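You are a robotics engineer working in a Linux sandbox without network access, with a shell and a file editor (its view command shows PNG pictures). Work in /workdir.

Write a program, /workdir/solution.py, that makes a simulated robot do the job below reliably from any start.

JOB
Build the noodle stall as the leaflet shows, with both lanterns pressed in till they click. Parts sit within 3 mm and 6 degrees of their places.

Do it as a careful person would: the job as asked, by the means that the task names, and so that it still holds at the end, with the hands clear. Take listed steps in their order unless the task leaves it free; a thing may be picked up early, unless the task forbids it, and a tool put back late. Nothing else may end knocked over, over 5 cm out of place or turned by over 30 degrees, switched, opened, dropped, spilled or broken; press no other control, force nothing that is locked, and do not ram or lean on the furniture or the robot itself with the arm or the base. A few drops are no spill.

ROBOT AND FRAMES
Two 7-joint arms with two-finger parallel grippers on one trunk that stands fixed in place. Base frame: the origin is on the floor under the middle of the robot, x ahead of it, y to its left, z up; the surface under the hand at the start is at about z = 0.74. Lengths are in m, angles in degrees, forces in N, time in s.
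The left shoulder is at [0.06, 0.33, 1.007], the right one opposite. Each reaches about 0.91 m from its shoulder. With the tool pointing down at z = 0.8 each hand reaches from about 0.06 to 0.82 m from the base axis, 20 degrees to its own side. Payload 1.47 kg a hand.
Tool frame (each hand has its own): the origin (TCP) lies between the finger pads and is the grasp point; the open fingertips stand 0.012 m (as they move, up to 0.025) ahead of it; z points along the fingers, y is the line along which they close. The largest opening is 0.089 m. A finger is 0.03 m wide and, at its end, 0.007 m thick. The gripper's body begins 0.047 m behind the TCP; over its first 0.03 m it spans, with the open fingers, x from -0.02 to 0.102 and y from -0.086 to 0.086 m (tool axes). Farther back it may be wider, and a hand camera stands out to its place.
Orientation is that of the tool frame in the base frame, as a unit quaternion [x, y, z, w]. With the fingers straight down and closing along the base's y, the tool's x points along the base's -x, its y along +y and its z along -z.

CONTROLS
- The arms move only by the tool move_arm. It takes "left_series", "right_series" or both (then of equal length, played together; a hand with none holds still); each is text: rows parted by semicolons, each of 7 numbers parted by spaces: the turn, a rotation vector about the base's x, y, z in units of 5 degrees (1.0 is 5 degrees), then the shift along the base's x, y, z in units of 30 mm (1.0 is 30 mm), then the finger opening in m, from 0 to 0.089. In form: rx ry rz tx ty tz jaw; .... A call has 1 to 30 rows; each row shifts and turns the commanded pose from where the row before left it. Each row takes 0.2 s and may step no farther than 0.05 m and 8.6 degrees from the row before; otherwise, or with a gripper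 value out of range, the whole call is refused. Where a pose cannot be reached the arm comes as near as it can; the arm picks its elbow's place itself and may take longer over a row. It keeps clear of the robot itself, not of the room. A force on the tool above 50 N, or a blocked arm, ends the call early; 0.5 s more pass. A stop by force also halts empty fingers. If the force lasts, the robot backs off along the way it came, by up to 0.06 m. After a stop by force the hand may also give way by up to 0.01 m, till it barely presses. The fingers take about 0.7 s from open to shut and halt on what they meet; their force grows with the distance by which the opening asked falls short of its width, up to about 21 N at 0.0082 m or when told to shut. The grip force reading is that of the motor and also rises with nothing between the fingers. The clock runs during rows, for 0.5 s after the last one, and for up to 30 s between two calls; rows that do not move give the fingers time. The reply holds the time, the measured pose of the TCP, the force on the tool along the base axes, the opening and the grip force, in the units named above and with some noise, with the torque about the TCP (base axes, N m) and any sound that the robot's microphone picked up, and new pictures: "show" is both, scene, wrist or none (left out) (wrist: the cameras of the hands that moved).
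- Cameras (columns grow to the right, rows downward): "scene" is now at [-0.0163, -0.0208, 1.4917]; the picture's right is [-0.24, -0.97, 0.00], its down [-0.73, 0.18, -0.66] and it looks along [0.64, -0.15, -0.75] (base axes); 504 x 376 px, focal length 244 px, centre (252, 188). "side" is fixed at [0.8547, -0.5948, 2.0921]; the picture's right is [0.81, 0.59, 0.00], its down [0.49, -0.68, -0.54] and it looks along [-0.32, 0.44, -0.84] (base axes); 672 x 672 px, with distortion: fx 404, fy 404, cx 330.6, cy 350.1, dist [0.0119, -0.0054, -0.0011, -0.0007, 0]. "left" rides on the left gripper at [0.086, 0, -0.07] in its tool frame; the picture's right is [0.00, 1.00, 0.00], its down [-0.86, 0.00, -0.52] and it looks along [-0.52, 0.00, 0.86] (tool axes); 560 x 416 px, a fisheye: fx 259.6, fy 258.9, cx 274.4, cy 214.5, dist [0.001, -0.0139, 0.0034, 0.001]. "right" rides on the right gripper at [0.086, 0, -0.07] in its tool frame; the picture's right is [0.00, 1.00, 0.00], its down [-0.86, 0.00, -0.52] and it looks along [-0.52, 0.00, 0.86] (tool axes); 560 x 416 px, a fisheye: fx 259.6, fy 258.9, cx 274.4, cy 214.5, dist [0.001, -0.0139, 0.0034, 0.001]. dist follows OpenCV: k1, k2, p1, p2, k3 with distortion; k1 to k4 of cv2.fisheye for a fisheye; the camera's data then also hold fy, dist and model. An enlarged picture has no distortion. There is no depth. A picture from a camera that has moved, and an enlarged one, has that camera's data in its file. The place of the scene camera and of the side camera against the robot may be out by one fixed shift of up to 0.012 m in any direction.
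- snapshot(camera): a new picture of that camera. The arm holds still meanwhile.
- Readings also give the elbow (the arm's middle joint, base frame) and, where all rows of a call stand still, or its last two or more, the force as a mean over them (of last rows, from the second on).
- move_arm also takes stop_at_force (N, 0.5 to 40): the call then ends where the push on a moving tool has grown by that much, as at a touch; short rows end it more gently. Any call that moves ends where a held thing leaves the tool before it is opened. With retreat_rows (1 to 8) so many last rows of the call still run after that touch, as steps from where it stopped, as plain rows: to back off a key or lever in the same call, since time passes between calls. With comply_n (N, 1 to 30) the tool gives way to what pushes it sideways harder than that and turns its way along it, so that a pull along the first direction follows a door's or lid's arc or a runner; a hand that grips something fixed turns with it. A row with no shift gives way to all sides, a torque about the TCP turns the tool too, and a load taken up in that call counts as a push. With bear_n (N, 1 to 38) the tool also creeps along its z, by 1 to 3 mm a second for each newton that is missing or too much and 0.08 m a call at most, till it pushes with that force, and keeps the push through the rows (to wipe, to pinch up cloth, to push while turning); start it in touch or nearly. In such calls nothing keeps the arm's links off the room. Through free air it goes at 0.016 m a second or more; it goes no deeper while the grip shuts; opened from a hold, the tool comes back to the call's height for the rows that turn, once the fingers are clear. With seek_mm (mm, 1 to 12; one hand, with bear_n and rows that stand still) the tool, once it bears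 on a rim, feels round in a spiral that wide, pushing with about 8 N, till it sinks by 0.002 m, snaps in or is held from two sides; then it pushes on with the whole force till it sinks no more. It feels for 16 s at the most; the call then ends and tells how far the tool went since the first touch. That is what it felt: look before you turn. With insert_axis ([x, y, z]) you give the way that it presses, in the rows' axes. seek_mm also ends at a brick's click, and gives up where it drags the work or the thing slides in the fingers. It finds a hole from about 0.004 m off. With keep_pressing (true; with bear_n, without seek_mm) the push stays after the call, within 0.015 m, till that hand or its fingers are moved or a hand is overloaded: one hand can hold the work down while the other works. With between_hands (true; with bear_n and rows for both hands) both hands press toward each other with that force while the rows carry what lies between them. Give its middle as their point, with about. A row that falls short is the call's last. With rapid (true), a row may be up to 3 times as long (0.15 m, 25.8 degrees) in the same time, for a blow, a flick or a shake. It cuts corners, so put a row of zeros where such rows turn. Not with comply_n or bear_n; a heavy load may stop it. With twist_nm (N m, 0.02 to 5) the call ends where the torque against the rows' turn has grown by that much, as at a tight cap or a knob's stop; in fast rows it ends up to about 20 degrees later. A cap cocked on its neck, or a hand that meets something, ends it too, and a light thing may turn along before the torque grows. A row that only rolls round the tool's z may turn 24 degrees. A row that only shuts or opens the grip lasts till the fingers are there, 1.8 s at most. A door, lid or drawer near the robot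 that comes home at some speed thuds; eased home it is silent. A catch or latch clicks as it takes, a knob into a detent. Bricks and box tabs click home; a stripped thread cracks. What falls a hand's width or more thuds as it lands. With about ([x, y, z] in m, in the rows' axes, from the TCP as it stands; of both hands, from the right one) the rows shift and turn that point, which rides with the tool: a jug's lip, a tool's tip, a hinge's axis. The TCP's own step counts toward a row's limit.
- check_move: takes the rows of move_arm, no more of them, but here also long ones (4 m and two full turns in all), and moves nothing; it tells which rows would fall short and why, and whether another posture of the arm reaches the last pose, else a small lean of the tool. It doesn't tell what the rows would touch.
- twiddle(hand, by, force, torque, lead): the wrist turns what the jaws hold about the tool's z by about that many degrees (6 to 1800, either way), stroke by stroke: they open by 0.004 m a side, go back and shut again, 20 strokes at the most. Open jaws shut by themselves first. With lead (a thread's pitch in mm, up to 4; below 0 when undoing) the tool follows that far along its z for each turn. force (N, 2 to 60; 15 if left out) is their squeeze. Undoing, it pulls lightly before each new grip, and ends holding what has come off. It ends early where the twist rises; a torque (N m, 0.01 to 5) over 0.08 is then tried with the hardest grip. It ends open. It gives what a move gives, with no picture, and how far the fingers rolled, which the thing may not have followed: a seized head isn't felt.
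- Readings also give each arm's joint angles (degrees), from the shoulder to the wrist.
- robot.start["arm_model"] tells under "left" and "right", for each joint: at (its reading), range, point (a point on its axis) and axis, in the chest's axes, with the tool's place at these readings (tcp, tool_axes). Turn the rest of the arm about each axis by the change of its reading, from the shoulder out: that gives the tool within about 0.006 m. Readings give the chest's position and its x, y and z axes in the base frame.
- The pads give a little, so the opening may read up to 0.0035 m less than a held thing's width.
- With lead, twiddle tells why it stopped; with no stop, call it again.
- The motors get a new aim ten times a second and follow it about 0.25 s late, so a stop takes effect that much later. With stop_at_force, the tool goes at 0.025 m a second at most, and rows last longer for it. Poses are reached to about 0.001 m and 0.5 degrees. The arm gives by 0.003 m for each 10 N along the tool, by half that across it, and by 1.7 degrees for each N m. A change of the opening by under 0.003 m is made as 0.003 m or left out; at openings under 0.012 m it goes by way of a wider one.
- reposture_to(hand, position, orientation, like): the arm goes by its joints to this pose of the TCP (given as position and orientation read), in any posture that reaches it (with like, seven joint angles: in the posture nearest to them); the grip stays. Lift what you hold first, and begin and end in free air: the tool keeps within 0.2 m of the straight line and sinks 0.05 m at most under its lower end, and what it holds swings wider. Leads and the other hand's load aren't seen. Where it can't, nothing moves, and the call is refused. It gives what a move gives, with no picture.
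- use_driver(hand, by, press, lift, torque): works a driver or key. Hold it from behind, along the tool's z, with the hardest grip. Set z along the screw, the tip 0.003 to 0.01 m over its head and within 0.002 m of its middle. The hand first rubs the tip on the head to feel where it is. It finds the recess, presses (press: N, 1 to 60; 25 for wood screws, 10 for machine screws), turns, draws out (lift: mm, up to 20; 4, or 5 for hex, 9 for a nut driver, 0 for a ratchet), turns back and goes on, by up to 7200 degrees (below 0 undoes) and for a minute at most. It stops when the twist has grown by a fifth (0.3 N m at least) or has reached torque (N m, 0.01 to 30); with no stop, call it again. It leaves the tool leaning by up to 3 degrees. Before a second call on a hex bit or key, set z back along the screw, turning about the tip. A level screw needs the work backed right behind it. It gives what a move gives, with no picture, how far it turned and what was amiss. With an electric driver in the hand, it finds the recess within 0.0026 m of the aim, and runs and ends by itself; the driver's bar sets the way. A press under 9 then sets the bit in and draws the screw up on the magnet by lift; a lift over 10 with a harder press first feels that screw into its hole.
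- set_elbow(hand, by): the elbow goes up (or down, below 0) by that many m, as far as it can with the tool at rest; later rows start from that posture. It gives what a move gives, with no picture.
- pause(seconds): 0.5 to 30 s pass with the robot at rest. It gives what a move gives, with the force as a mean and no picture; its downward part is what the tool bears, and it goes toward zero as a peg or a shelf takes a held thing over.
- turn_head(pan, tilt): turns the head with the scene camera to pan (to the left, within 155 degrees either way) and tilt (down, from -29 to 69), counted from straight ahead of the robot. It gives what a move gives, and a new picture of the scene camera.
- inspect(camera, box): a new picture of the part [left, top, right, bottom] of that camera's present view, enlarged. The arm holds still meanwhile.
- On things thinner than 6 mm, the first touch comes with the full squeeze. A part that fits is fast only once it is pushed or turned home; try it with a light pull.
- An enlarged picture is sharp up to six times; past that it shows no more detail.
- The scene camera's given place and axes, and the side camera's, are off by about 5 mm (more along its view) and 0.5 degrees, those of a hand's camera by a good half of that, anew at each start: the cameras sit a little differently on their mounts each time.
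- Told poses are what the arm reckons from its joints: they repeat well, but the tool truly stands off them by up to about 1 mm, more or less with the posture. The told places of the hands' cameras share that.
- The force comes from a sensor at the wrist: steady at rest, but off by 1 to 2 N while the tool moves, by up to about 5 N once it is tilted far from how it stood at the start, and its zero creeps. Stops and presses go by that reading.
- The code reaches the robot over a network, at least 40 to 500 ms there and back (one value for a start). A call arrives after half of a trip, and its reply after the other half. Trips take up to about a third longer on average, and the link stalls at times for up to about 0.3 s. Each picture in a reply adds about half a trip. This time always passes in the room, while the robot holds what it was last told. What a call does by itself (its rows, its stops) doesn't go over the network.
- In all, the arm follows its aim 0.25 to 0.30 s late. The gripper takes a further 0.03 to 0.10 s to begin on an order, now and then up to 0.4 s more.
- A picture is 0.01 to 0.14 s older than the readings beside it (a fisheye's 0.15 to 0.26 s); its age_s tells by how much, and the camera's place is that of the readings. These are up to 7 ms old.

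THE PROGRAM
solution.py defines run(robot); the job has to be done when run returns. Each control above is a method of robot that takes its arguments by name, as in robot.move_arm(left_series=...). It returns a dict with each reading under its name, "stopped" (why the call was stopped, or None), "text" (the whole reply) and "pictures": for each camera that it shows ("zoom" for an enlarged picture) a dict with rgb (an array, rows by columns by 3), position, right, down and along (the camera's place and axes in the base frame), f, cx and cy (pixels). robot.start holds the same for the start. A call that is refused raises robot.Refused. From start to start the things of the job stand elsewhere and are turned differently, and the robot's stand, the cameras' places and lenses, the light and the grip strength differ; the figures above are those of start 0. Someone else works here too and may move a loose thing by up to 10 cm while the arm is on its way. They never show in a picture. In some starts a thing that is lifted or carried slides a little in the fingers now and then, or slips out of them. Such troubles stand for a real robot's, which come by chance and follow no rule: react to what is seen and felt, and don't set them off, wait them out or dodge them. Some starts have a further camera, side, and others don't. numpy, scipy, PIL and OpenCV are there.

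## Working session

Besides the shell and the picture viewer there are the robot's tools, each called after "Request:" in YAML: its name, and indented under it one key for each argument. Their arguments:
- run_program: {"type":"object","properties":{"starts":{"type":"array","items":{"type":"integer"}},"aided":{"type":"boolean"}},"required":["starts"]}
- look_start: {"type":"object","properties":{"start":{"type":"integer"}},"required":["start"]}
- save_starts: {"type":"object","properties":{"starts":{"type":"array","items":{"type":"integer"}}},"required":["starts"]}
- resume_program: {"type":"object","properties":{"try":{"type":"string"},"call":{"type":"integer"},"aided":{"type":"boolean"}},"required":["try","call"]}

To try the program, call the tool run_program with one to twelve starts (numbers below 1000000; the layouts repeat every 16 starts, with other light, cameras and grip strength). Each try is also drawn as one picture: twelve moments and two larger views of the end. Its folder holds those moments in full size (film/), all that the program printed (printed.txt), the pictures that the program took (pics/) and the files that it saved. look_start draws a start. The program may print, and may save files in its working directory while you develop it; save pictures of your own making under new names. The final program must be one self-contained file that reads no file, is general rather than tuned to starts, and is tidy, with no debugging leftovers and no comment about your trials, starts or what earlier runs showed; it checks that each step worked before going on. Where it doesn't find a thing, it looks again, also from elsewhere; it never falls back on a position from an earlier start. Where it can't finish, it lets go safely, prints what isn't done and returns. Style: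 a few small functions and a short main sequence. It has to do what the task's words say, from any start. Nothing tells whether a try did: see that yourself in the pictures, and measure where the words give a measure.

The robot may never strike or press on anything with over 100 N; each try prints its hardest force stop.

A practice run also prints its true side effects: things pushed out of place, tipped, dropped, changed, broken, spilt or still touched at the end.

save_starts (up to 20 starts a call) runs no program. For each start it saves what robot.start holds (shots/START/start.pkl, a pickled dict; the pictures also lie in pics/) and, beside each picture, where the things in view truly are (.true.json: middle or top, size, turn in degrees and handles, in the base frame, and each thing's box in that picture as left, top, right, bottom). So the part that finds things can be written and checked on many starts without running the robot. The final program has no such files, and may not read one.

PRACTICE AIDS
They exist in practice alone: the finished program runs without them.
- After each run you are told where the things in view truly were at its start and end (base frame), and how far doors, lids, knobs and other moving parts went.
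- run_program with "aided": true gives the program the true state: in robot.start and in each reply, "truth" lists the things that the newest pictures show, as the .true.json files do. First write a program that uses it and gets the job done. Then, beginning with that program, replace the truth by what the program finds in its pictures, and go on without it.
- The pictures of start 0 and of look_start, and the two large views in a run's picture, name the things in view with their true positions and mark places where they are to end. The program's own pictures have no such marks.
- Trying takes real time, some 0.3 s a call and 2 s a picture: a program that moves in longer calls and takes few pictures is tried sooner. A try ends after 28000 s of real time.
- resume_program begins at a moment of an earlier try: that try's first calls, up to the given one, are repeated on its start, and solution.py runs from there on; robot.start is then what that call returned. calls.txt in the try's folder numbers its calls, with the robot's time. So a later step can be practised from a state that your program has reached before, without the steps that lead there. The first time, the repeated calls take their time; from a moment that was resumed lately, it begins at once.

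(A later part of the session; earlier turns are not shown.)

```bash
cd /workdir; cat src/d_arm.py
```

```text
# ---------------------------------------------------------------- the arms

DOWN = pose(turn=180 * Y)
LOOKING_JAW, WIDEST_JAW = 60, 88
STILL = [0] * 6


def fingertip(opening):
    """How far the fingertips stand ahead of the tool point."""
    return np.sqrt(55 ** 2 - (opening / 2 - 9) ** 2) - 29.9


@lru_cache(None)
def gripper(narrow, wide):
    """The room that the hand takes up, in the tool frame, while it opens from narrow to wide."""
    tip, root, solids = fingertip(narrow), fingertip(wide), []
    for side in PAIR:
        def ring(dx, outer, z):
            outer = min(wide / 2 + outer, 90)
            return oblong(dx, outer - narrow / 2, z, y=side * (outer + narrow / 2) / 2)
        solids += [Solid(BLACK, ring(31, 7, root - 45), ring(31, 7, tip - 3), ring(26, 7, tip)),
                   Solid(BLACK, ring(20, 13, root - 45), ring(20, 13, tip - 10)),
                   Solid(BLACK, ring(30, 19, root - 55), ring(30, 19, tip - 37)),
                   Solid(BLACK, ring(26, 55, -95), ring(26, 55, tip - 55), ring(26, 30, tip - 44))]
    solids += [Solid(WHITE, oblong(84, 112, -155), oblong(80, 112, -85), oblong(58, 110, -42, x=5)),
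               box(BLACK, 30, 50, -122, -78, x=-46), lathe(WHITE, (48, -290), (48, -155)),
               beam(BLACK, 34, (70, -61), (30, -115), (30, -145), (116, -100), (116, -61))]
    return Kind("hand", Shape(*solids), BLACK, downs=())


def steps_to(start, end, length, turn=6):
    """Poses on the straight way to the end, at most this far apart."""
    shift, about = end[:3, 3] - start[:3, 3], rotvec(end @ inv(start))
    count = int(max(norm(shift) / length, norm(about) / turn)) + 1
    shares = np.arange(1, count + 1)[:, None] / count
    return list(pose(start[:3, 3] + shares * shift, shares * about) @ pose(turn=rotvec(start)))


class Arm:
    """One arm with its gripper and camera. aim is the pose it was last told, T the pose it reports."""

    def __init__(self, robot, side):
        self.robot, self.side, self.load, self.drift = robot, side, None, np.eye(4)
        joints = robot.start["arm_model"][side]
        self.shoulder = (np.array(robot.start["chest position"]) + joints["point"][1]) * 1000
        self.roll_sign = np.sign(np.dot(joints["axis"][6], joints["tool_axes"][2]))
        self.read(robot.start)
        self.aim, self.jaw, self.bias = self.T, self.width, self.force
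        self.lens = robot.start["pictures"][side]
        self.mount, self.correction = inv(self.T) @ camera_pose(self.lens), np.eye(4)

    def read(self, reply):
        def value(name):
            return np.array(reply[f"{self.side}_{name}"], float)
        turn = Rotation.from_quat(value("orientation")).as_rotvec(degrees=True)
        self.T = self.drift @ pose(value("position") * 1000, turn)
        self.width, self.force = float(value("gripper_width")) * 1000, value("contact_force")
        self.elbow, self.roll = value("elbow") * 1000, self.roll_sign * value("joint angles")[6]
        self.stopped, self.text = reply["stopped"], reply["text"]
        if self.load:
            self.load.T = self.T @ self.hold

    def posture(self, T):
        """With the elbow up: the strain of these tool poses (inf: out of reach), the roll, wrist and elbow."""
        axis = T[..., :3, 2]
        flange = T[..., :3, 3] - 247 * axis
        forearm = unit(flange - self.shoulder)
        for _ in range(5):
            offset = unit(forearm - dot(forearm, axis)[..., None] * axis)
            wrist = flange - 76 * offset
            out, reach = unit(wrist - self.shoulder), norm(wrist - self.shoulder, axis=-1)
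            up = unit(Z - out[..., 2:] * out)
            bend = np.arccos(((reach ** 2 + 351 ** 2 - 298 ** 2) / (702 * reach)).clip(-1, 1))[..., None]
            forearm = np.cos(bend + 0.22) * out - np.sin(bend + 0.22) * up
        roll = np.degrees(np.arctan2(-dot(offset, T[..., :3, 1]), dot(offset, T[..., :3, 0])))
        limits = [(reach - 590) / 48, (210 - norm((wrist - self.shoulder)[..., :2], axis=-1)) / 80,
                  (np.abs(angle(forearm, axis) - 85) - 45) / 22]
        strain = sum(np.where(limit > 1, np.inf, limit.clip(0) ** 2) for limit in limits)
        return strain, roll, wrist, wrist - 351 * (np.cos(bend) * out - np.sin(bend) * up)

    def strain(self, T):
        strain, roll = self.posture(T)[:2]
        return strain + np.where(np.abs(roll) > 162, np.inf, ((np.abs(roll) - 120) / 40).clip(0) ** 2)

    def hand(self):
        return Thing(gripper(round(self.width), round(self.width)), self.T)

    def outline(self):
        """Points on the hand and on what it holds, in the tool frame."""
        width = round(self.width if self.load else self.jaw)
        points = gripper(width, width).shape.outline
        return np.r_[points, carry(self.hold, self.load.shape.outline)] if self.load else points

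    def send(self, rows, **options):
        series = "; ".join(" ".join(f"{value:.5f}" for value in [*row, self.jaw / 1000]) for row in rows)
        self.read(self.robot.move_arm(**{f"{self.side}_series": series}, **options))

    def follow(self, path, **options):
        """Run through the poses, one a row. Returns whether it got to the end."""
        for first in range(0, len(path), 29):
            poses = np.array([self.aim, *path[first:first + 29]])
            rows = np.c_[rotvec(poses[1:] @ inv(poses[:-1])) / 5, np.diff(poses[:, :3, 3], axis=0) / 30]
            self.send([*rows, STILL], **options)
            self.aim = poses[-1]
            offset = inv(self.aim) @ self.T
            off = max(norm(offset[:3, 3]), 2 * norm(rotvec(offset)))
            if self.stopped or off > 1.8 and not options:
                self.aim = self.T
            if self.stopped or off > 10:
                return False
        return True

    def move(self, T, length=20):
        if not self.follow(steps_to(self.aim, T, length)):
            raise Trouble(f"the {self.side} arm did not get through")

    def settle(self, T, within=0.35):
        """Move to the pose and take out what the readings say is left over."""
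        self.move(T, 8)
        for _ in range(3):
            offset = inv(T) @ self.T
            if norm((self.T - T)[:2, 3]) < within and norm(rotvec(offset)) < within:
                break
            self.move(self.aim @ inv(offset), 8)
        self.bias = self.force

    def lower(self, distance, force, length):
        """Go straight down until something resists. Returns whether anything did."""
        start, height = self.aim, self.T[2, 3]
        if self.follow(steps_to(start, raised(start, -distance), length), stop_at_force=force):
            return False
        self.aim = raised(start, self.T[2, 3] - height)
        return True

    def relax(self):
        """Give way until nothing pushes on the tool."""
        for _ in range(4):
            push = self.force - self.bias
            if norm(push) > 1.6:
                self.send([np.r_[0, 0, 0, push * 0.4 / 30], STILL])
        self.aim = self.T

    def press(self, force):
        """Push down with this force while giving way to the sides, then take the push off."""
        self.send([STILL] * 8, bear_n=force, comply_n=1.5, insert_axis=[0, 0, -1])
        self.relax()

    def seek(self, radius, force):
        """Feel round for the hole under what the hand holds, and push it down there."""
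        self.send([STILL], bear_n=force, seek_mm=radius, insert_axis=[0, 0, -1])
        self.relax()

    def grip(self, opening):
        self.jaw = opening
        self.send([STILL])

    def lift_elbow(self):
        shortfall = self.posture(self.T)[3][2] - self.elbow[2]
        if shortfall > 8:
            self.read(self.robot.set_elbow(hand=self.side, by=shortfall / 1000))
            self.aim = self.T

    def look(self, points):
        """An enlarged picture that shows these points."""
        local = carry(inv(self.T @ self.mount), points)
        pixels = unit(local[:, :2]) * np.radians(angle(local, Z)).clip(0, 0.8)[:, None] * self.lens["f"]
        picture = enlarge(self.robot, self.side, self.lens, pixels)
        return View(picture, self.drift @ camera_pose(picture) @ self.correction, [self.hand()])

    def correct(self, change):
        """Take it that the arm stands off its readings by this much more."""
        self.drift, self.T, self.aim = change @ self.drift, change @ self.T, change @ self.aim
        if self.load:
            self.load.T = self.T @ self.hold


class Head:
    """The head's camera. drift is how far it stands off its told pose."""

    def __init__(self, robot):
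        self.robot, self.lens, self.drift = robot, robot.start["pictures"]["scene"], np.eye(4)

    def turn(self, pan):
        self.lens = self.robot.turn_head(pan=pan, tilt=48)["pictures"]["scene"]

    def look(self, points=None):
        """An enlarged picture that shows these points, or all that there is to see."""
        local = np.array([(-9, -9, 1), (9, 9, 1)]) if points is None else \
            carry(inv(self.drift @ camera_pose(self.lens)), points)
        picture = enlarge(self.robot, "scene", self.lens, local[:, :2] / local[:, 2:] * self.lens["f"])
        return View(picture, self.drift @ camera_pose(picture))

    def correct(self, change):
        self.drift = change @ self.drift


def enlarge(robot, camera, lens, pixels):
    """The part of a camera's view round these pixels, which are counted from its centre."""
    size, centre = np.array(lens["rgb"].shape[1::-1]), np.array([lens["cx"], lens["cy"]])
    low, high = pixels.min(0) + centre, pixels.max(0) + centre
    half = np.maximum((high - low) / 2 + 10, 48).clip(0, size / 2)
    middle = ((low + high) / 2).clip(half, size - half)
    return robot.inspect(camera=camera, box=np.r_[middle - half, middle + half].astype(int).tolist())["pictures"]["zoom"]
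```

```bash
cd /workdir; cat src/e_plan.py
```

```text
# ---------------------------------------------------------------- planning

JAWS = pose(turn=180 * unit(X + Y))
GAP = 5


class Ground:
    """A height map of things, in cells of 1 mm, widened by several margins."""
    CORNER, SIZE, MARGINS = np.array([-200, -900]), np.array([1400, 1700]), (2, 5, 9, 16, 55)

    def __init__(self, things, level):
        heights = np.full(self.SIZE, level, np.float32)
        for thing in things:
            for solid in thing.shape.solids:
                corners = carry(thing.T, solid.corners)[:, :2] - self.CORNER
                low, high = (np.clip(v, 0, self.SIZE).astype(int) for v in (corners.min(0), corners.max(0) + 2))
                x, y = (axis + corner for axis, corner in zip(np.ogrid[low[0]:high[0], low[1]:high[1]], self.CORNER))
                top, bottom = np.full(high - low, np.inf), np.full(high - low, -np.inf)
                for a, b, c, d in solid.planes @ inv(thing.T):
                    if c > 1e-4:
                        top = np.minimum(top, (a * x + b * y + d) / -c)
                    else:
                        bottom = np.maximum(bottom, (a * x + b * y + d) / max(-c, 1e-4))
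                patch = heights[low[0]:high[0], low[1]:high[1]]
                np.maximum(patch, top, out=patch, where=top >= bottom)
        self.maps = {}
        for before, margin in zip((0,) + self.MARGINS, self.MARGINS):
            form = cv2.MORPH_ELLIPSE if margin < 20 else cv2.MORPH_RECT
            heights = cv2.dilate(heights, cv2.getStructuringElement(form, (2 * (margin - before) + 1,) * 2))
            self.maps[margin] = heights

    def overlap(self, points, margin):
        """How far each set of points must rise to clear everything within that margin sideways."""
        i, j = np.moveaxis((points[..., :2] - self.CORNER + 0.5).clip(0, self.SIZE - 1).astype(int), -1, 0)
        return (self.maps[margin][i, j] - points[..., 2]).max(-1)

    def arm_overlap(self, arm, poses):
        wrist, elbow = arm.posture(poses)[2:]
        return self.overlap(np.stack([wrist + share * (elbow - wrist) for share in (0, 0.2, 0.4)], -2), 55) + 60

    def crowding(self, arm, poses, hand):
        """A cost for how near the hand comes to things at these poses (inf: it touches)."""
        points = carry(poses, hand.shape.outline)
        costs = [np.where(self.overlap(points, margin) > -1.5, cost, 0) for margin, cost in ((2, np.inf), (5, 3), (9, 1))]
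        return sum(costs) + np.where(self.arm_overlap(arm, poses) > 0, np.inf, 0)

    def rise(self, arm, poses, points):
        """How far these poses must rise for the hand and its load to pass freely."""
        return np.maximum(self.overlap(carry(poses, points), 16) + 14, self.arm_overlap(arm, poses))


def sweep(start, end, whole_turns, bulge):
    """Tool poses from start to end, turning about the vertical by so many whole turns more."""
    leans = [swing(-Z, T[:3, 2]) for T in (start, end)]
    first, last = (pose(turn=-lean) @ pose(turn=rotvec(T)) for lean, T in zip(leans, (start, end)))
    yaw, shift = rotvec(last @ inv(first))[2] + 360 * whole_turns, (end - start)[:3, 3]
    count = int(max((norm(shift) + 3 * norm(bulge)) / 24, (abs(yaw) + norm(leans[1] - leans[0])) / 7)) + 2
    t = np.linspace(0, 1, count)[:, None]
    at = start[:3, 3] + t * shift + np.sin(np.pi * t) * bulge
    return pose(at, leans[0] + t * (leans[1] - leans[0])) @ spins(t[:, 0] * yaw) @ first


def route(arm, end, ground, points):
    """The lowest free way for the hand to that pose: straight up, across, and straight down."""
    best, best_cost = None, np.inf
    for bulge, whole_turns in product((0 * X, -70 * X, 70 * X, 90 * Y, -90 * Y), (0, 1, -1)):
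        path = sweep(arm.aim, end, whole_turns, bulge)
        roll = np.unwrap(arm.posture(path)[1], period=360)
        roll += 360 * np.round((arm.roll - roll[0]) / 360)
        if norm(bulge) >= best_cost or abs(roll[-1]) > 170 or np.abs(roll).max() > max(170, abs(roll[0]) + 3):
            continue
        needed = path[:, 2, 3] + ground.rise(arm, path, points).clip(0)
        apart = np.abs(np.subtract.outer(*[np.arange(len(path))] * 2))
        path[:, 2, 3] = (needed - 15 * (apart - 1).clip(0)).max(1)
        strain = arm.posture(path)[0]
        cost = norm(bulge) + np.ptp(np.r_[path[:, 2, 3], end[2, 3]]) + 20 * strain[np.isfinite(strain).argmax():].max()
        if cost < best_cost:
            best, best_cost = path, cost
    if best is None:
        raise Trouble(f"no free way for the {arm.side} arm")
    return steps_to(arm.aim, best[0], 20) + list(best) + steps_to(best[-1], end, 20)


def opening(kind):
    """How wide the hand is as it comes down round such a part, and as it lets go of it."""
    return max(kind.width + 2 * GAP, 16)


def open_hand(kind):
    return gripper(kind.width + 1, opening(kind))


@lru_cache(None)
def grips(kind):
    """The tool's poses on such a part, in the part's frame, and what speaks against each."""
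    hand, poses, costs = open_hand(kind).shape, [], []
    for shift, pitch, flip, bite in product(kind.shifts, range(-180, 180, 10), (0, 180), kind.bites):
        for aside in (0, -7, 7) if kind.round else (0,):
            at = pose(kind.hub + shift * Y, pitch * X)
            grip = at @ spins(flip) @ JAWS @ pose((aside, 0, bite - fingertip(kind.width)))
            if (kind.round or abs(pitch) < 45) and not (kind.shape.contains(carry(grip, hand.outline))
                                                       or hand.contains(carry(inv(grip), kind.shape.outline))):
                end_on = max(0, 1 - angle(carry(grip, (86, 0, -70)) - kind.hub, Z) / 40)
                poses.append(grip)
                costs.append(abs(shift) / 25 + abs(aside) / 14 + 2 * (1 - bite / kind.bites[0]) + 2 * end_on)
    return np.array(poses), np.array(costs)


def plan_transfer(part, goal, arms, ground):
    """The best arm and grip to take the part to the goal: cost, arm, tool pose here, tool pose there."""
    kind, best = part.kind, (np.inf, None, None, None)
    poses, costs = grips(kind)
    level = spins(np.degrees(np.arctan2(-part.T[2, 0], part.T[2, 1]))) if kind.round else np.eye(4)
    ends = [T @ kind.turns @ poses[:, None] for T in (part.T @ level, goal)]
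    for rank, arm in enumerate(arms):
        awkward = []
        for T in ends:
            lean = angle(T[..., :3, 2], -Z)
            awkward.append(np.where((lean > 62) | (np.abs(T[..., 2, 1]) > 0.2), np.inf, lean / 40 + (lean / 45) ** 2)
                           + arm.strain(T) + arm.strain(raised(T, 60 + kind.sink)))
        least = rank + costs + awkward[0].min(1) + awkward[1].min(1)
        for g in np.argsort(least):
            if least[g] >= best[0]:
                break
            (here, cost_here), (there, cost_there) = [
                (T[g][np.isfinite(cost[g])], cost[g][np.isfinite(cost[g])]) for T, cost in zip(ends, awkward)]
            cost_here = cost_here + ground.crowding(arm, here, open_hand(kind))
            if np.isfinite(cost_here).any():
                cost_there = cost_there + ground.crowding(arm, there, open_hand(kind))
                rolls = arm.posture(here)[1][:, None], arm.posture(there)[1]
                turning = np.abs(rolls[0] - rolls[1]) / 300 + np.abs(rolls[0] - arm.roll) / 600
                total = rank + costs[g] + cost_here[:, None] + cost_there + turning
                i, j = np.unravel_index(np.argmin(total), total.shape)
                best = min(best, (total[i, j], arm, here[i], there[j]), key=lambda plan: plan[0])
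    return best


def plan_look(point, arms, ground, things, distance, slant, roll, aside):
    """The arm and the tool pose to see the point from about that distance and slant, at about that roll."""
    leans = [0 * X] + [lean * carry(spins(way), X) for lean in (12, 25, 40) for way in range(0, 360, 30)]
    turns = (pose(turn=leans)[:, None] @ spins(range(0, 360, 15)) @ DOWN).reshape(-1, 4, 4)
    hand, options = gripper(LOOKING_JAW, LOOKING_JAW).shape.outline, []
    for (rank, arm), stretch in product(enumerate(arms), (1, 1.3, 1.7)):
        cameras = turns @ arm.mount
        sight = unit(cameras[:, :3, :3] @ (aside, -0.14, 1))
        poses = pose(point - stretch * distance * sight - cameras[:, :3, 3]) @ turns
        wanted = arm.roll if roll is None else roll
        costs = (2 * rank + 5 * (stretch - 1) + arm.strain(poses) + angle(turns[:, :3, 2], -Z) / 40
                 + np.abs(angle(sight, -Z) - slant) / 15 + np.abs(arm.posture(poses)[1] - wanted) / 60)
        options += [(cost, arm, T) for cost, T in zip(costs, poses) if cost < np.inf]
    for _, arm, T in sorted(options, key=lambda option: option[0]):
        if ground.rise(arm, T, hand) < 0 and not hidden(point[None], (T @ arm.mount)[:3, 3], things)[0]:
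            return arm, T
    raise Trouble("no free place to look from")
```

```bash
cd /workdir; cat src/f_bench.py src/g_job.py
```

```text
# ---------------------------------------------------------------- the bench

SHOULDER = Kind("shoulder", Shape(lathe(WHITE, (85, -400), (85, 70))), WHITE, downs=())
TABLE_HEIGHT = 740
SPOTS = [(-180, -170, 20), (-180, -420, 20), (80, -420, 20), (80, -170, 20),
         (40, 100, 20), (20, 320, 20), (-180, 320, 20), (-180, 70, 20)]

# How far a pose may be off, in shifts and turns: of a part just spotted, one measured before,
# one in the hand (along the tool's axes) and one that is built in.
SPOTTED, RESTING = (3, 3, 3, 4, 4, 5), (3, 3, 0.8, 1.5, 1.5, 4)
HELD, BUILT = (3, 0.7, 3, 1.5, 4, 1.5), (1, 1, 0.7, 0.7, 0.7, 1)


class Bench:
    """What the robot knows of its bench, and its means of looking and moving there."""

    def __init__(self, robot):
        self.head, self.arms, self.busy = Head(robot), [Arm(robot, "right"), Arm(robot, "left")], None
        self.base, self.leaflet, self.parts = Thing(BASE), Thing(LEAFLET), [Thing(kind) for kind, _ in PACKED]

    def things(self, *without):
        """Everything whose place is known, but for these."""
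        fixed = [Thing(SHOULDER, pose(arm.shoulder)) for arm in self.arms] + [Thing(BENCH, self.base.T)]
        return [t for t in fixed + [self.base, self.leaflet] + self.parts if t.T is not None and t not in without]

    def ground(self, *without):
        return Ground(self.things(*without), self.base.T[2, 3] + TABLE_TOP)

    def floor(self, points, level=None):
        """The height of the table, mat or base under these points (NaN off the table); the mat's for None."""
        if level:
            return level if points is None else np.where(norm(points[:, :2], axis=1) < 1000, level, np.nan)
        if points is None:
            return self.base.T[2, 3] + MAT_TOP
        x, y, _ = carry(inv(self.base.T), points[:, :2] @ np.eye(2, 3)).T
        zones = [(abs(x + 20) < 85) & (abs(y) < 100), (abs(x + 75.5) < 163.5) & (abs(y) < 418),
                 (abs(x - 50) < 335) & (abs(y) < 620) & ((x < 110) | (y > -360))]
        heights = self.base.T[2, 3] + np.select(zones, (0, MAT_TOP, TABLE_TOP), np.nan)
        if self.leaflet.T is not None:
            x, y, _ = carry(inv(self.leaflet.T), points[:, :2] @ np.eye(2, 3) + self.leaflet.T[2, 3] * Z).T
            heights[(x > 0) & (abs(y) < 210)] = np.nan
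        return heights

    def headroom(self, arm, T, least):
        """How far over that pose the hand, and what it holds, is in free air."""
        return max(least, self.ground(arm.load).rise(arm, T, arm.outline()))

    def travel(self, arm, T):
        """Take the hand, and what it holds, to that pose. The other arm is put out of the way first."""
        if self.busy not in (arm, None):
            self.park(self.busy)
        self.busy = arm
        self.arms.sort(key=lambda other: other is not arm)
        arm.lift_elbow()
        if not arm.follow(route(arm, T, self.ground(arm.load), arm.outline())):
            raise Trouble(f"the {arm.side} arm did not get through")
        arm.lift_elbow()

    def parking(self, arm):
        """A pose out of the other arm's way, from which the hand's camera sees the base."""
        aside = np.clip(arm.shoulder[1], max(-250, self.base.T[1, 3] - 460 - arm.shoulder[1]), 250)
        at = arm.shoulder + (np.sqrt(310 ** 2 - aside ** 2), aside, 220)
        x, y, _ = self.base.hub - at
        return pose(at, np.degrees(np.arctan2(y, x)) * Z) @ pose(turn=-20 * Y) @ DOWN @ pose(200 * Z)

    def park(self, arm):
        arm.jaw = WIDEST_JAW
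        self.travel(arm, self.parking(arm))
        self.busy = None

    def look_at(self, point, radius, distance=250, slant=22, roll=None, aside=0, arms=None, past=()):
        """Bring a hand camera before the point and picture what lies round it."""
        arm, T = plan_look(point, arms or self.arms, self.ground(), self.things(*past), distance, slant, roll, aside)
        arm.jaw = LOOKING_JAW
        self.travel(arm, T)
        return arm.look(point + circle(radius, 0))

    def find(self, thing, views):
        """Search the pictures for a thing whose place is not known. Returns whether it was found."""
        others = self.things(thing)
        colours, best = [view.colours(others) for view in views], (0.95, None)
        for thing.T in guesses(thing.kind, views, colours, self.floor)[:8]:
            support = fit(thing, views, others, SPOTTED)
            if support > 0.55:
                score = support + colour_fill(thing.shape, thing.T[None], views, colours)[0]
                best = max(best, (score, thing.T), key=lambda guess: guess[0])
        thing.T = best[1]
        if thing.T is not None and thing.kind is ROOF:
            thing.T = max(thing.T @ spins((0, 180)), key=lambda T: ribbing(T, views))
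        return thing.T is not None

    def search(self, part):
        """Look for a part that is not where it was thought to be: there first, then all over the bench."""
        spots = carry(self.base.T, SPOTS)
        if part.T is not None:
            last = np.r_[part.hub[:2], spots[0, 2]]
            spots = np.r_[[last, last], spots[np.argsort(norm(spots - last, axis=1))]]
        views, before = [], part.T
        for spot, (slant, roll) in [*zip(spots, cycle([(0, None), (35, None)])), *zip(spots, cycle([(35, -90), (35, 90)]))]:
            part.T = before
            views.append(self.look_at(spot, 170, 260, slant, roll))
            if self.find(part, views[-3:]):
                return
        raise Trouble(f"the {part.kind.name} is not to be seen")

    def watch(self, arm, points):
        """Pictures of these points on the stall from this arm, the other arm and the head, all tied to the base."""
        whole, result = np.r_[carry(self.base.T, PLATE.corners), points], []
        for eye in (*self.arms, self.head):
            views = [eye.look(whole)] + ([eye.look(points)] if eye is arm else [])
            for view in views:
                view.screens = [arm.hand()]
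            seen = Thing(BASE, self.base.T)
            if fit(seen, views, self.things(self.base), (2, 2, 1.5, 0.1, 0.1, 0.3)) > 0.55:
                change = self.base.T @ inv(seen.T)
                eye.correct(change)
                for view in views:
                    view.T = change @ view.T
            elif eye is not arm:
                continue
            result += views
        return result

    def find_base(self):
        """Find the base with the head camera, turning the head if need be."""
        for pan in (None, 0, -30, 30):
            if pan is not None:
                self.head.turn(pan)
            self.base.T = self.spot_base(self.head.look())
            if self.base.T is not None:
                return
        raise Trouble("the base is not to be seen")

    def spot_base(self, view):
        poses = guesses(BASE_ON_MAT, [view], [view.colours([])], lambda points: self.floor(points, TABLE_HEIGHT))
        return best_fit(BASE, poses, [view], (8, 8, 5, 0, 0, 4), 0.6)

    def find_leaflet(self):
        """Clear the arms from before the head camera and find the leaflet, which stands behind the base."""
        for arm in self.arms:
            arm.move(raised(arm.aim, max(0, self.base.T[2, 3] + 300 - arm.T[2, 3])))
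        for arm in self.arms[::-1]:
            self.park(arm)
        view = self.head.look(carry(self.base.T, box(WHITE, 400, 600, -30, 280, 100).corners))
        fit(self.base, [view], [], (4, 4, 4, 0, 0, 2))
        poses = [self.base.T @ pose((x, y, TABLE_TOP), yaw * Z)
                 for x, y, yaw in product((120, 180), (-50, 0, 50, 100), (-4, 4, 12))]
        self.leaflet.T = best_fit(LEAFLET, poses, [view], (25, 20, 2, 0, 1, 5), 0.5)

    def calibrate(self, arm, first):
        """Find how the hand's camera sits on its mount, and the base's pose, from several sides."""
        looks = [(30, -125, 0.5), (20, -60, -0.5), (25, 0, 0.5), (48, 60, 0), (30, 125, -0.5)][::1 if arm.roll < 0 else -1]
        views, before = [], self.base.T
        for slant, roll, aside in looks:
            view = self.look_at(carry(self.base.T, -20 * X), 135, 240, slant, roll, aside, [arm], [self.base])
            seen = self.spot_base(view)
            if seen is not None:
                self.base.T = seen if first else self.base.T
                views.append(view)
        if len(views) < 2:
            raise Trouble(f"the {arm.side} hand's camera does not show the base")
        told, seen = views[0].T, Thing(BASE, self.base.T)
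        for _ in range(2):
            fit(seen, views, [], (4, 4, 4, 0.05, 0.05, 1), camera_spread=(3, 3, 3, 0.3, 0.3, 0.3))
        arm.correction = inv(told) @ views[0].T
        if first:
            change, self.base.T = seen.T @ inv(before), seen.T
            self.head.correct(change)
            if self.leaflet.T is not None:
                self.leaflet.T = change @ self.leaflet.T
        arm.correct(self.base.T @ inv(seen.T))

    def survey(self):
        """Look over the whole bench for the parts."""
        views = [self.look_at(spot, 200, 300) for spot in carry(self.base.T, SPOTS)]
        for part, (_, rack) in zip(self.parts, PACKED):
            part.T = rack and self.base.T @ pose(rack)
        for part in self.parts:
            if part.T is None:
                self.find(part, views)


# ---------------------------------------------------------------- the job

def approach(bench, part, goal):
    """Bring the open hand over the part and make sure of it. Returns the arm and its poses here and at the goal."""
    for _ in range(5):
        _, arm, here, there = plan_transfer(part, goal, bench.arms, bench.ground(part))
        if arm is None:
            raise Trouble(f"there is no way to grip the {part.kind.name}")
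        before, arm.jaw = part.T, LOOKING_JAW
        bench.travel(arm, raised(here, bench.headroom(arm, here, 45)))
        if fit(part, [arm.look(part.corners)], bench.things(part), RESTING) < 0.55:
            part.T = before
            bench.search(part)
        elif max(part.error(before)) < 6:
            return arm, part.T @ inv(before) @ here, there
    raise Trouble(f"the {part.kind.name} does not stay in its place")


def take(bench, part, goal):
    """Grip and lift the part. Returns the arm, and the goal turned the way that suits the grip."""
    kind = part.kind
    arm, here, there = approach(bench, part, goal)
    seat = there @ inv(here) @ part.T
    arm.jaw = opening(kind)
    arm.settle(raised(here, max(arm.T[2, 3] - here[2, 3], 20)), 0.6)
    height = arm.aim[2, 3] - here[2, 3]
    if height > 20 and arm.lower(height - 15, 6, 5) or arm.lower(arm.T[2, 3] - here[2, 3], 5, 2):
        if arm.T[2, 3] - here[2, 3] > 2.5:
            raise Trouble(f"the fingers met something on the way to the {kind.name}")
        arm.move(raised(arm.aim, 1.5))
    arm.grip(0)
    if abs(arm.width - kind.width) > 3:
        raise Trouble(f"the fingers missed the {kind.name}")
    arm.load, arm.hold = part, inv(arm.T) @ part.T
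    arm.move(raised(arm.aim, 25), 4)
    return arm, seat


def adapt(bench, kind, seat, views):
    """The seat, moved along with the parts that bear it as the pictures show them."""
    bearers = [part for part in bench.parts if part.kind is kind.bearer and part.goal is not None]
    bearers = sorted(bearers, key=lambda part: norm(part.hub - seat[:3, 3]))[:2]
    meant, found = [], []
    for part in bearers:
        seen = Thing(part.kind, part.T)
        if fit(seen, views, bench.things(part), BUILT) > 0.5:
            part.T = seen.T
        marks = part.kind.hub + np.outer(PAIR, Y) * (0 if part.kind.round else 50)
        meant.append(carry(part.aligned(part.goal), marks))
        found.append(carry(part.T, marks))
    if not bearers:
        return seat
    meant, found = np.concatenate(meant), np.concatenate(found)
    a, b = ((points - points.mean(0))[:, :2] @ (1, 1j) for points in (meant, found))
    return pose(found.mean(0), np.angle(np.vdot(a, b), deg=True) * Z) @ pose(-meant.mean(0)) @ seat


def sight(bench, arm, seat):
    """Measure how the part lies in the hand and where its seat is. Returns that seat."""
    part = arm.load
    views = bench.watch(arm, np.r_[part.corners, carry(seat, part.shape.corners)])
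    for _ in range(2):
        support = fit(part, views, bench.things(part), HELD, arm.T)
        arm.hold = inv(arm.T) @ part.T
    if support < 0.5:
        raise Trouble(f"the {part.kind.name} is not to be seen in the hand")
    return adapt(bench, part.kind, seat, views)


def insert(bench, arm, seat):
    """Put the held part into its seat."""
    part, sink = arm.load, arm.load.kind.sink
    T = seat @ inv(arm.hold)
    bench.travel(arm, raised(T, bench.headroom(arm, T, sink + 15)))
    T = sight(bench, arm, seat) @ inv(arm.hold)
    height = arm.aim[2, 3] - T[2, 3]
    if height > sink + 25:
        arm.move(raised(T, height))
        if arm.lower(height - sink - 15, 6, 5):
            raise Trouble(f"the {part.kind.name} met something over its place")
        T = sight(bench, arm, seat) @ inv(arm.hold)
    arm.settle(raised(T, sink + 5))
    arm.lower(sink + 9, 6, 1)
    if arm.T[2, 3] - T[2, 3] > 1:
        arm.press(7)
    if arm.T[2, 3] - T[2, 3] > sink - 2:
        arm.seek(3, 6)
    if part.kind is LANTERN:
        arm.press(25)
    true = sight(bench, arm, seat)
    if part.error(true)[0] > 2.5:
        raise Trouble(f"the {part.kind.name} does not go in")


def let_go(bench, arm):
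    """Open the hand and take it up clear of the part."""
    part, arm.load = arm.load, None
    arm.grip(opening(part.kind))
    arm.move(raised(arm.aim, 20), 4)
    arm.move(raised(arm.aim, bench.headroom(arm, arm.aim, 20)))
    arm.grip(LOOKING_JAW)
    return fit(part, bench.watch(arm, part.corners), bench.things(part), BUILT) > 0.5


def build_in(bench, kind, goal):
    spare = [part for part in bench.parts if part.kind is kind and part.goal is None]
    for part in spare:
        if part.T is None:
            bench.search(part)
    part = min(spare, key=lambda part: plan_transfer(part, goal, bench.arms, bench.ground(part))[0])
    arm, seat = take(bench, part, goal)
    insert(bench, arm, Thing(kind, seat).aligned(goal))
    let_go(bench, arm)
    part.goal = goal


def prepare(bench):
    bench.find_base()
    bench.find_leaflet()
    for rank, arm in enumerate(sorted(bench.arms, key=lambda arm: norm(arm.shoulder - bench.base.hub))):
        bench.calibrate(arm, rank == 0)
    bench.survey()


def build(bench):
    for kind, goal in STEPS:
        goal = bench.base.T @ goal
        if not any(part.kind is kind and np.array_equal(part.goal, goal) for part in bench.parts):
            try:
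                build_in(bench, kind, goal)
            except Trouble as trouble:
                if "no way" not in str(trouble):
                    raise


def run(robot):
    bench = Bench(robot)
    prepare(bench)
    build(bench)
```

```bash
cd /workdir; cat dev/debug.py dev/resume.py dev/build.py dev/ed.py dev/rep.py dev/fits.py dev/t11.py dev/mock.py
```

```text
# ======================================================= DEVELOPMENT ONLY
import pickle, time, traceback, base64
np.set_printoptions(precision=2, suppress=True, linewidth=200)
_LOG = dict(views=[], fits=[], finds=[], states=[]); _S = dict(clock=0, t0=time.time(), bench=None, depth=0, zoom=0, calls=0)
_F = []
def _say(*a):
    if not _F: _F.append(open('debug.txt', 'w'))
    print(f"[{_S['clock']:.0f}|{_S['calls']}]", *a, file=_F[0], flush=True)
def _rel(T):
    B = _S['bench'].base.T
    T = T if B is None else inv(B) @ T
    return f"{T[:3,3].round(1)} tilt {min(angle(T[:3,2],Z),angle(T[:3,2],-Z)):.1f} yaw {np.degrees(np.arctan2(T[1,0],T[0,0])):.1f}"
def _off(part, goal):
    G = part.aligned(goal); return f"foot {(part.T - G)[:3, 3]} rot {rotvec(part.T @ inv(G))}"
def _wrap(owner, name):
    def deco(f):
        old = owner[name] if isinstance(owner, dict) else getattr(owner, name)
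        new = lambda *a, **k: f(old, *a, **k)
        owner.__setitem__(name, new) if isinstance(owner, dict) else setattr(owner, name, new)
    return deco
_G = globals()
class _Proxy:
    def __init__(s, r): s.r, s.start, s.Refused = r, r.start, r.Refused
    def __getattr__(s, n):
        def call(**k):
            _S['calls'] += 1; reply = getattr(s.r, n)(**k); _S['clock'] = reply.get('clock', _S['clock']); return reply
        return call
def _state(things): return [(t.kind.name, t.T.copy()) for t in things if t.T is not None]
def _slim(p): return {k: (v.shape if k == 'rgb' else np.asarray(v).tolist()) for k, v in p.items()}
def _fat(p): return dict(p, rgb=np.zeros(p['rgb']))
def _dump(b):
    arms = [{k: (_slim(v) if k == 'lens' else b.parts.index(v) if k == 'load' and v else v) for k, v in vars(a).items() if k not in ('robot', 'reply')} for a in b.arms]
    return pickle.dumps(dict(arms=arms, busy=b.busy and b.busy.side, head=(_slim(b.head.lens), b.head.drift), base=b.base.T, leaflet=b.leaflet.T, parts=[(p.T, p.goal) for p in b.parts], calls=_S['calls']))
def _restore(robot, data):
    d = pickle.loads(data); b = Bench.__new__(Bench); b.head, b.arms = Head.__new__(Head), []; vars(b.head).update(robot=robot, lens=_fat(d['head'][0]), drift=d['head'][1])
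    b.base, b.leaflet, b.parts = Thing(BASE, d['base']), Thing(LEAFLET, d['leaflet']), [Thing(k) for k, _ in PACKED]
    for p, (T, goal) in zip(b.parts, d['parts']): p.T, p.goal = T, goal
    for a in d['arms']:
        arm = Arm.__new__(Arm); arm.bias = a['force']; vars(arm).update(a, robot=robot, lens=_fat(a['lens']), load=None if a['load'] is None else b.parts[a['load']]); b.arms.append(arm)
    b.busy = next((a for a in b.arms if a.side == d['busy']), None); _S.update(bench=b, calls=d['calls']); return b
def _mark(label, *extra): _LOG['states'].append((_S['calls'], label, _dump(_S['bench']), extra))
@_wrap(Bench, '__init__')
def _(old, s, robot): _S['bench'] = s; old(s, robot)
@_wrap(Arm, 'read')
def _(old, s, reply):
    old(s, reply); s.reply = reply
    extra = [l for l in reply['text'].split('\n') if not l.startswith(('clock', 'left_', 'right_', 'chest', 'head', 'stopped')) and 'joints allow' not in l]
    if reply['stopped'] and 'as was asked' not in reply['stopped'] or extra: _say('    !', (reply['stopped'] or '').split('hand): ')[-1][:110], '|', ' / '.join(extra)[:200])
@_wrap(Arm, 'follow')
def _(old, s, path, **k):
    ok = old(s, path, **k); d = (s.T - path[-1])[:3, 3]
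    if ok and not k and norm(d) > 1.8: _say('      off by', d, s.reply[s.side + '_joint angles'])
    if not ok and not k: _say('    follow failed', s.side, 'want', _rel(path[-1]), 'at', _rel(s.T), s.reply[s.side + '_joint angles'], s.force)
    return ok
@_wrap(Arm, 'lift_elbow')
def _(old, s):
    T = s.T; j = s.reply[s.side + '_joint angles'] if hasattr(s, 'reply') else 0; old(s)
    if norm((s.T - T)[:3, 3]) > 1.5 or T is not s.T and 'reach' in s.text: _say('      elbow moved tool', (s.T - T)[:3, 3], j, s.reply[s.side + '_joint angles'])
@_wrap(Arm, 'lower')
def _(old, s, distance, force, *a):
    z = s.T[2, 3]; r = old(s, distance, force, *a)
    if r or s.load: _say(f'    lower {distance:.1f} F{force}: went {z - s.T[2, 3]:.1f} hit {r} f {s.force}', s.load and _rel(s.load.T) or '')
    return r
@_wrap(Arm, 'seek')
def _(old, s, *a):
    T = s.T; r = old(s, *a); _say('    seek', a, 'went', (s.T - T)[:3, 3], 'f', s.force, s.load and _rel(s.load.T) or ''); return r
@_wrap(Arm, 'press')
def _(old, s, *a):
    T = s.T; r = old(s, *a); _say('    press', a, 'went', (s.T - T)[:3, 3], 'f', s.force, s.load and _rel(s.load.T) or ''); return r
@_wrap(Arm, 'relax')
def _(old, s, *a):
    T, f = s.T, s.force; r = old(s, *a)
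    if s.T is not T: _say('      relax from f', f, 'went', (s.T - T)[:3, 3], rotvec(s.T @ inv(T)))
@_wrap(Arm, 'grip')
def _(old, s, w):
    old(s, w)
    if w == 0: _say('    shut', s.side, f'{s.width:.1f}', _rel(s.T), 'roll', round(s.roll), 'f', s.force)
@_wrap(Arm, 'correct')
def _(old, s, change):
    T = _S['bench'].base.T; old(s, change); d = (change @ T - T)[:3, 3]
    if norm(d) > 1.5: _say('    corrected', s.side, d, rotvec(change))
@_wrap(_G, 'enlarge')
def _(old, robot, camera, *a):
    p = old(robot, camera, *a); p['n'] = _S['zoom']; p['call'] = _S['calls']; _S['zoom'] += 1; return p
@_wrap(View, '__init__')
def _(old, s, picture, *a):
    old(s, picture, *a); s.n = picture.get('n')
    b = _S['bench']; arm = b.busy or b.arms[0]
    _LOG['views'].append(dict(picture={k: v for k, v in picture.items() if k != 'rgb'}, camera=s.T, tool=arm.T, width=[round(arm.width)]))
@_wrap(_G, 'fit')
def _(old, thing, views, others, spread, *a, **k):
    T0 = thing.T.copy(); cams = [v.T.copy() for v in views]; r = old(thing, views, others, spread, *a, **k)
    if not _S['depth']:
        _LOG['fits'].append(dict(kind=thing.kind.name, T0=T0, T=thing.T.copy(), views=[v.n for v in views], cams=cams, others=_state(others), spread=spread, a=a, k=k, r=r))
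        d = carry(thing.T, thing.kind.hub) - carry(T0, thing.kind.hub)
        if r < 0.62 or thing.kind is not BASE and (norm(d) > 0.6 or norm(rotvec(thing.T @ inv(T0))) > 1.2):
            _say(f"  fit#{len(_LOG['fits'])-1}", thing.kind.name, [v.n for v in views], f"{r:.2f}", 'moved', d.round(1), rotvec(thing.T @ inv(T0)).round(1))
    return r
@_wrap(Bench, 'find')
def _(old, s, thing, views, *a):
    others = _state(s.things(thing)); _S['depth'] += 1
    try: r = old(s, thing, views, *a)
    finally: _S['depth'] -= 1
    _LOG['finds'].append(dict(kind=thing.kind.name, T=thing.T, views=[v.n for v in views], others=others))
    _say(f"  find#{len(_LOG['finds'])-1}", thing.kind.name, views[-1].n, r and _rel(thing.T)); return r
@_wrap(_G, 'best_fit')
def _(old, *a):
    _S['depth'] += 1
    try: return old(*a)
    finally: _S['depth'] -= 1
@_wrap(Bench, 'calibrate')
def _(old, s, arm, *a):
    old(s, arm, *a); _say('calibrated', arm.side, arm.correction[:3, 3], rotvec(arm.correction), 'base', s.base.T[:3, 3], rotvec(s.base.T))
@_wrap(_G, 'build_in')
def _(old, b, kind, goal):
    _say('STEP', kind.name, _rel(goal)); _mark('step')
    old(b, kind, goal)
    for part in b.parts:
        if part.goal is goal: _say('  DONE', kind.name, _off(part, goal))
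@_wrap(_G, 'insert')
def _(old, b, arm, seat, *a):
    _mark('insert', seat); return old(b, arm, seat, *a)
@_wrap(_G, 'sight')
def _(old, b, arm, seat):
    r = old(b, arm, seat); _say('  sight', _off(arm.load, r), '| seat', (r - seat)[:3, 3] if arm.load.kind.bearer else ''); return r
@_wrap(Trouble, '__init__')
def _(old, s, *a): old(s, *a); _say('  TROUBLE', *a)
@_wrap(_G, 'run')
def _(old, robot):
    try: (_G.get('_resumed') or old)(_Proxy(robot))
    except Trouble: pass
    except Exception: print(traceback.format_exc()[-900:])
    finally:
        _LOG['end'] = _state(_S['bench'].things()) if _S['bench'].base.T is not None else []
        pickle.dump(_LOG, open('log.pkl', 'wb')); _say('end', f"{time.time()-_S['t0']:.0f}s real")
# usage: resume.py RUN CALL [script]: builds solution.py to go on from the state marked at that call
import sys,glob,pickle,base64,subprocess
d=sorted(glob.glob(f'/workdir/runs/*{sys.argv[1]}'))[-1]; L=pickle.load(open(d+'/log.pkl','rb'))
c,label,data,extra=[s for s in L['states'] if s[0]==int(sys.argv[2])][-1]
body=open(f'/workdir/dev/{sys.argv[3]}.py').read() if len(sys.argv)>3 else '''
def _go(b, label, extra):
    if label == 'insert':
        part = b.busy.load; insert(b, b.busy, extra[0]); let_go(b, b.busy); part.goal = min((b.base.T @ g for k, g in STEPS if k is part.kind), key=lambda g: norm(g[:3, 3] - part.T[:3, 3]))
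    build(b)
'''
open('/workdir/dev/_r.py','w').write(body+f"\ndef _resumed(robot):\n    _go(_restore(robot, base64.b64decode({base64.b64encode(data)!r})), {label!r}, pickle.loads(base64.b64decode({base64.b64encode(pickle.dumps(extra))!r})))\n")
subprocess.run(['python3','/workdir/dev/build.py','debug','_r'],check=True); print(d.split('/')[-1],c,label)
import sys,glob
s=''.join(open(f).read() for f in sorted(glob.glob('/workdir/src/*.py')))
open('/workdir/dev/prog.py','w').write(s)
for extra in sys.argv[1:]: s+='\n\n'+open(f'/workdir/dev/{extra}.py').read()
open('/workdir/solution.py','w').write(s)
compile(s,'solution.py','exec'); print(len(s.splitlines()),'lines')

import runpy; runpy.run_path('/workdir/solution.py')
def sub(p,a,b):
    import glob
    p=p if '/' in p else glob.glob('/workdir/src/'+p+'_*.py')[0]
    s=open(p).read(); assert s.count(a)==1,(p,a[:60],s.count(a)); open(p,'w').write(s.replace(a,b))
import sys,glob,pickle,time,re; sys.path.insert(0,'/workdir/dev')
import prog as P; from prog import *; from show import *
from PIL import Image
np.set_printoptions(precision=2,suppress=True,linewidth=200)
PL=[(465,-152),(365,-52),(415,-2),(315,-52),(415,-152),(265,-202),(365,-152),(415,-102),(415,-102),(365,-102),(265,-202),(365,-202),(365,-152),(415,-152),(315,-102),(415,-52)]
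KINDS={k.name:k for k in vars(P).values() if isinstance(k,Kind)}; KINDS['base']=BASE
class R: pass
class Run:
    def __init__(s,name):
        s.dir=sorted(glob.glob(f'/workdir/runs/*{name}'))[-1]; s.log=pickle.load(open(s.dir+'/log.pkl','rb')); s.start=int(s.dir.split('start')[-1])
        s.files=sorted(glob.glob(s.dir+'/pics/*zoom.png'),key=lambda f:int(re.findall(r'(\d+)_zoom',f)[0])); s.v={v['picture']['n']:v for v in s.log['views']}
        s.true=pose((*(np.array(PL[s.start%16])+(210.2,-4.7)),767))
    def view(s,n,corr=None):
        v=s.v[n]; p=dict(v['picture'],rgb=np.array(Image.open(s.files[n]).convert('RGB')))
        w=v['width'][0] if v['width'] else 60
        return View(p,v['camera'] if 'camera' in v else camera_pose(p)@v['correction'],[Thing(gripper(w,w),v['tool'])] if v['tool'] is not None else [])
    def things(s,L): return [Thing(KINDS[n],T) for n,T in L]
    def fit(s,i):
        f=s.log['fits'][i]; views=[s.view(n) for n in f['views']]
        for v,c in zip(views,f['cams']): v.T=c
        return f,Thing(KINDS[f['kind']],f['T0']),views,s.things(f['others'])
# fits.py RUN cols i j k ...: overlays of the last view of these fits (append v for all views, z for a crop on the part)
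from rep import *
r=Run(sys.argv[1]); ims=[]
for a in sys.argv[3:]:
    f,t,views,others=r.fit(int(re.sub(r'\D','',a))); t.T=f['T']
    for v in (views if 'v' in a else views[-1:]):
        im=overlay(P,v,[t]+[o for o in others if o.kind is BASE and 'b' in a],others+[t],f"{a} {f['kind']} {f['r']:.2f}",gamma=0.6)
        ims.append(im)
sheet(ims,int(sys.argv[2]),sc=float(__import__('os').environ.get('SC',1)))
from rep import *
import mock
for name in sys.argv[1:]:
    r=Run(name); b=mock.make(r.start%16); E=r.things(r.log['end']); b.base.T=[t for t in E if t.kind is BASE][0].T; b.leaflet.T=[t for t in E if t.kind is LEAFLET][0].T
    views=[r.view(n) for n in r.log['finds'][0]['views']]
    for part,(_,rack) in zip(b.parts,PACKED): part.T=rack and b.base.T@pose(rack)
    for p in b.parts:
        if p.T is None: b.find(p,views)
    print(name,'rib',[ribbing(T,views) for T in b.parts[0].T@spins((0,180))],rotvec(b.parts[0].T))
    for kind,goal in STEPS:
        goal=b.base.T@goal; t0=time.time(); sp=[p for p in b.parts if p.kind is kind and p.goal is None and p.T is not None]
        if not sp: print(kind.name,'missing'); continue
        pl=[plan_transfer(p,goal,b.arms,b.ground(p)) for p in sp]; i=np.argmin([x[0] for x in pl]); c,arm,here,there=pl[i]; p=sp[i]
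        print(f'  {kind.name[:7]} {c:.1f}',arm and f"{arm.side[0]} tilt {angle(here[:3,2],-Z):.0f}>{angle(there[:3,2],-Z):.0f} roll {arm.posture(here)[1]:.0f}>{arm.posture(there)[1]:.0f} tcp {(inv(p.T)@here)[:3,3].round()}",f'{time.time()-t0:.1f}s')
        p.T=p.goal=goal
        if arm: b.arms.sort(key=lambda o:o is not arm); arm.roll=arm.posture(there)[1]
# kinematic stand-in for the robot, for checking the planners without pictures
import sys,time,pickle; sys.path.insert(0,'/workdir/dev')
import prog as P; from prog import *
np.set_printoptions(precision=1,suppress=True,linewidth=200)
PL=[(465,-152),(365,-52),(415,-2),(315,-52),(415,-152),(265,-202),(365,-152),(415,-102),(415,-102),(365,-102),(265,-202),(365,-202),(365,-152),(415,-152),(315,-102),(415,-52)]
class R: pass
def follow(s,path,**k):
    r=np.unwrap(s.posture(np.array([s.T,*path]))[1],period=360); s.roll=r[-1]+360*round((s.roll-r[0])/360); s.T=s.aim=path[-1]; s.rows=getattr(s,'rows',0)+len(path); s.top=max(p[2,3] for p in path)
    if s.load: s.load.T=s.T@s.hold
    return True
Arm.follow=follow; Arm.lift_elbow=lambda s:None; Arm.look=lambda s,*a:None
def make(i):
    r=R(); r.start=pickle.load(open(f'/workdir/shots/{i}/start.pkl','rb')); b=Bench(r)
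    b.base.T=pose((*(np.array(PL[i])+(210,-5)),767)); pass
    return b
if __name__=='__main__':
  for i in (0,2,5,12):
    b=make(i); t=time.time(); [b.park(a) for a in list(b.arms)]; print(i,[(a.side,a.T[:3,3],round(a.roll)) for a in b.arms])
    for arm in list(b.arms):
        for sl,ro,a in [(30, -125, 0.5), (20, -60, -0.5), (25, 0, 0.5), (48, 60, 0), (30, 125, -0.5)]:
            b.look_at(carry(b.base.T,-20*X),135,240,sl,ro,a,[arm],[b.base]); print('  ',arm.side,arm.T[:3,3]-b.base.T[:3,3],round(angle(arm.T[:3,2],-Z)),round(arm.roll),round(arm.top-767),arm.rows,round(time.time()-t,1))
    for x,y in [(-150, -170), (-150, -420), (80, -420), (80, -170), (40, 100), (20, 320), (-150, 320), (-150, 70)]:
        b.look_at(carry(b.base.T,(x,y,20)),200,300); arm=b.busy;  print('  s',arm.side,arm.T[:3,3]-b.base.T[:3,3],round(angle(arm.T[:3,2],-Z)),round(arm.roll),end=';')
    print()
```

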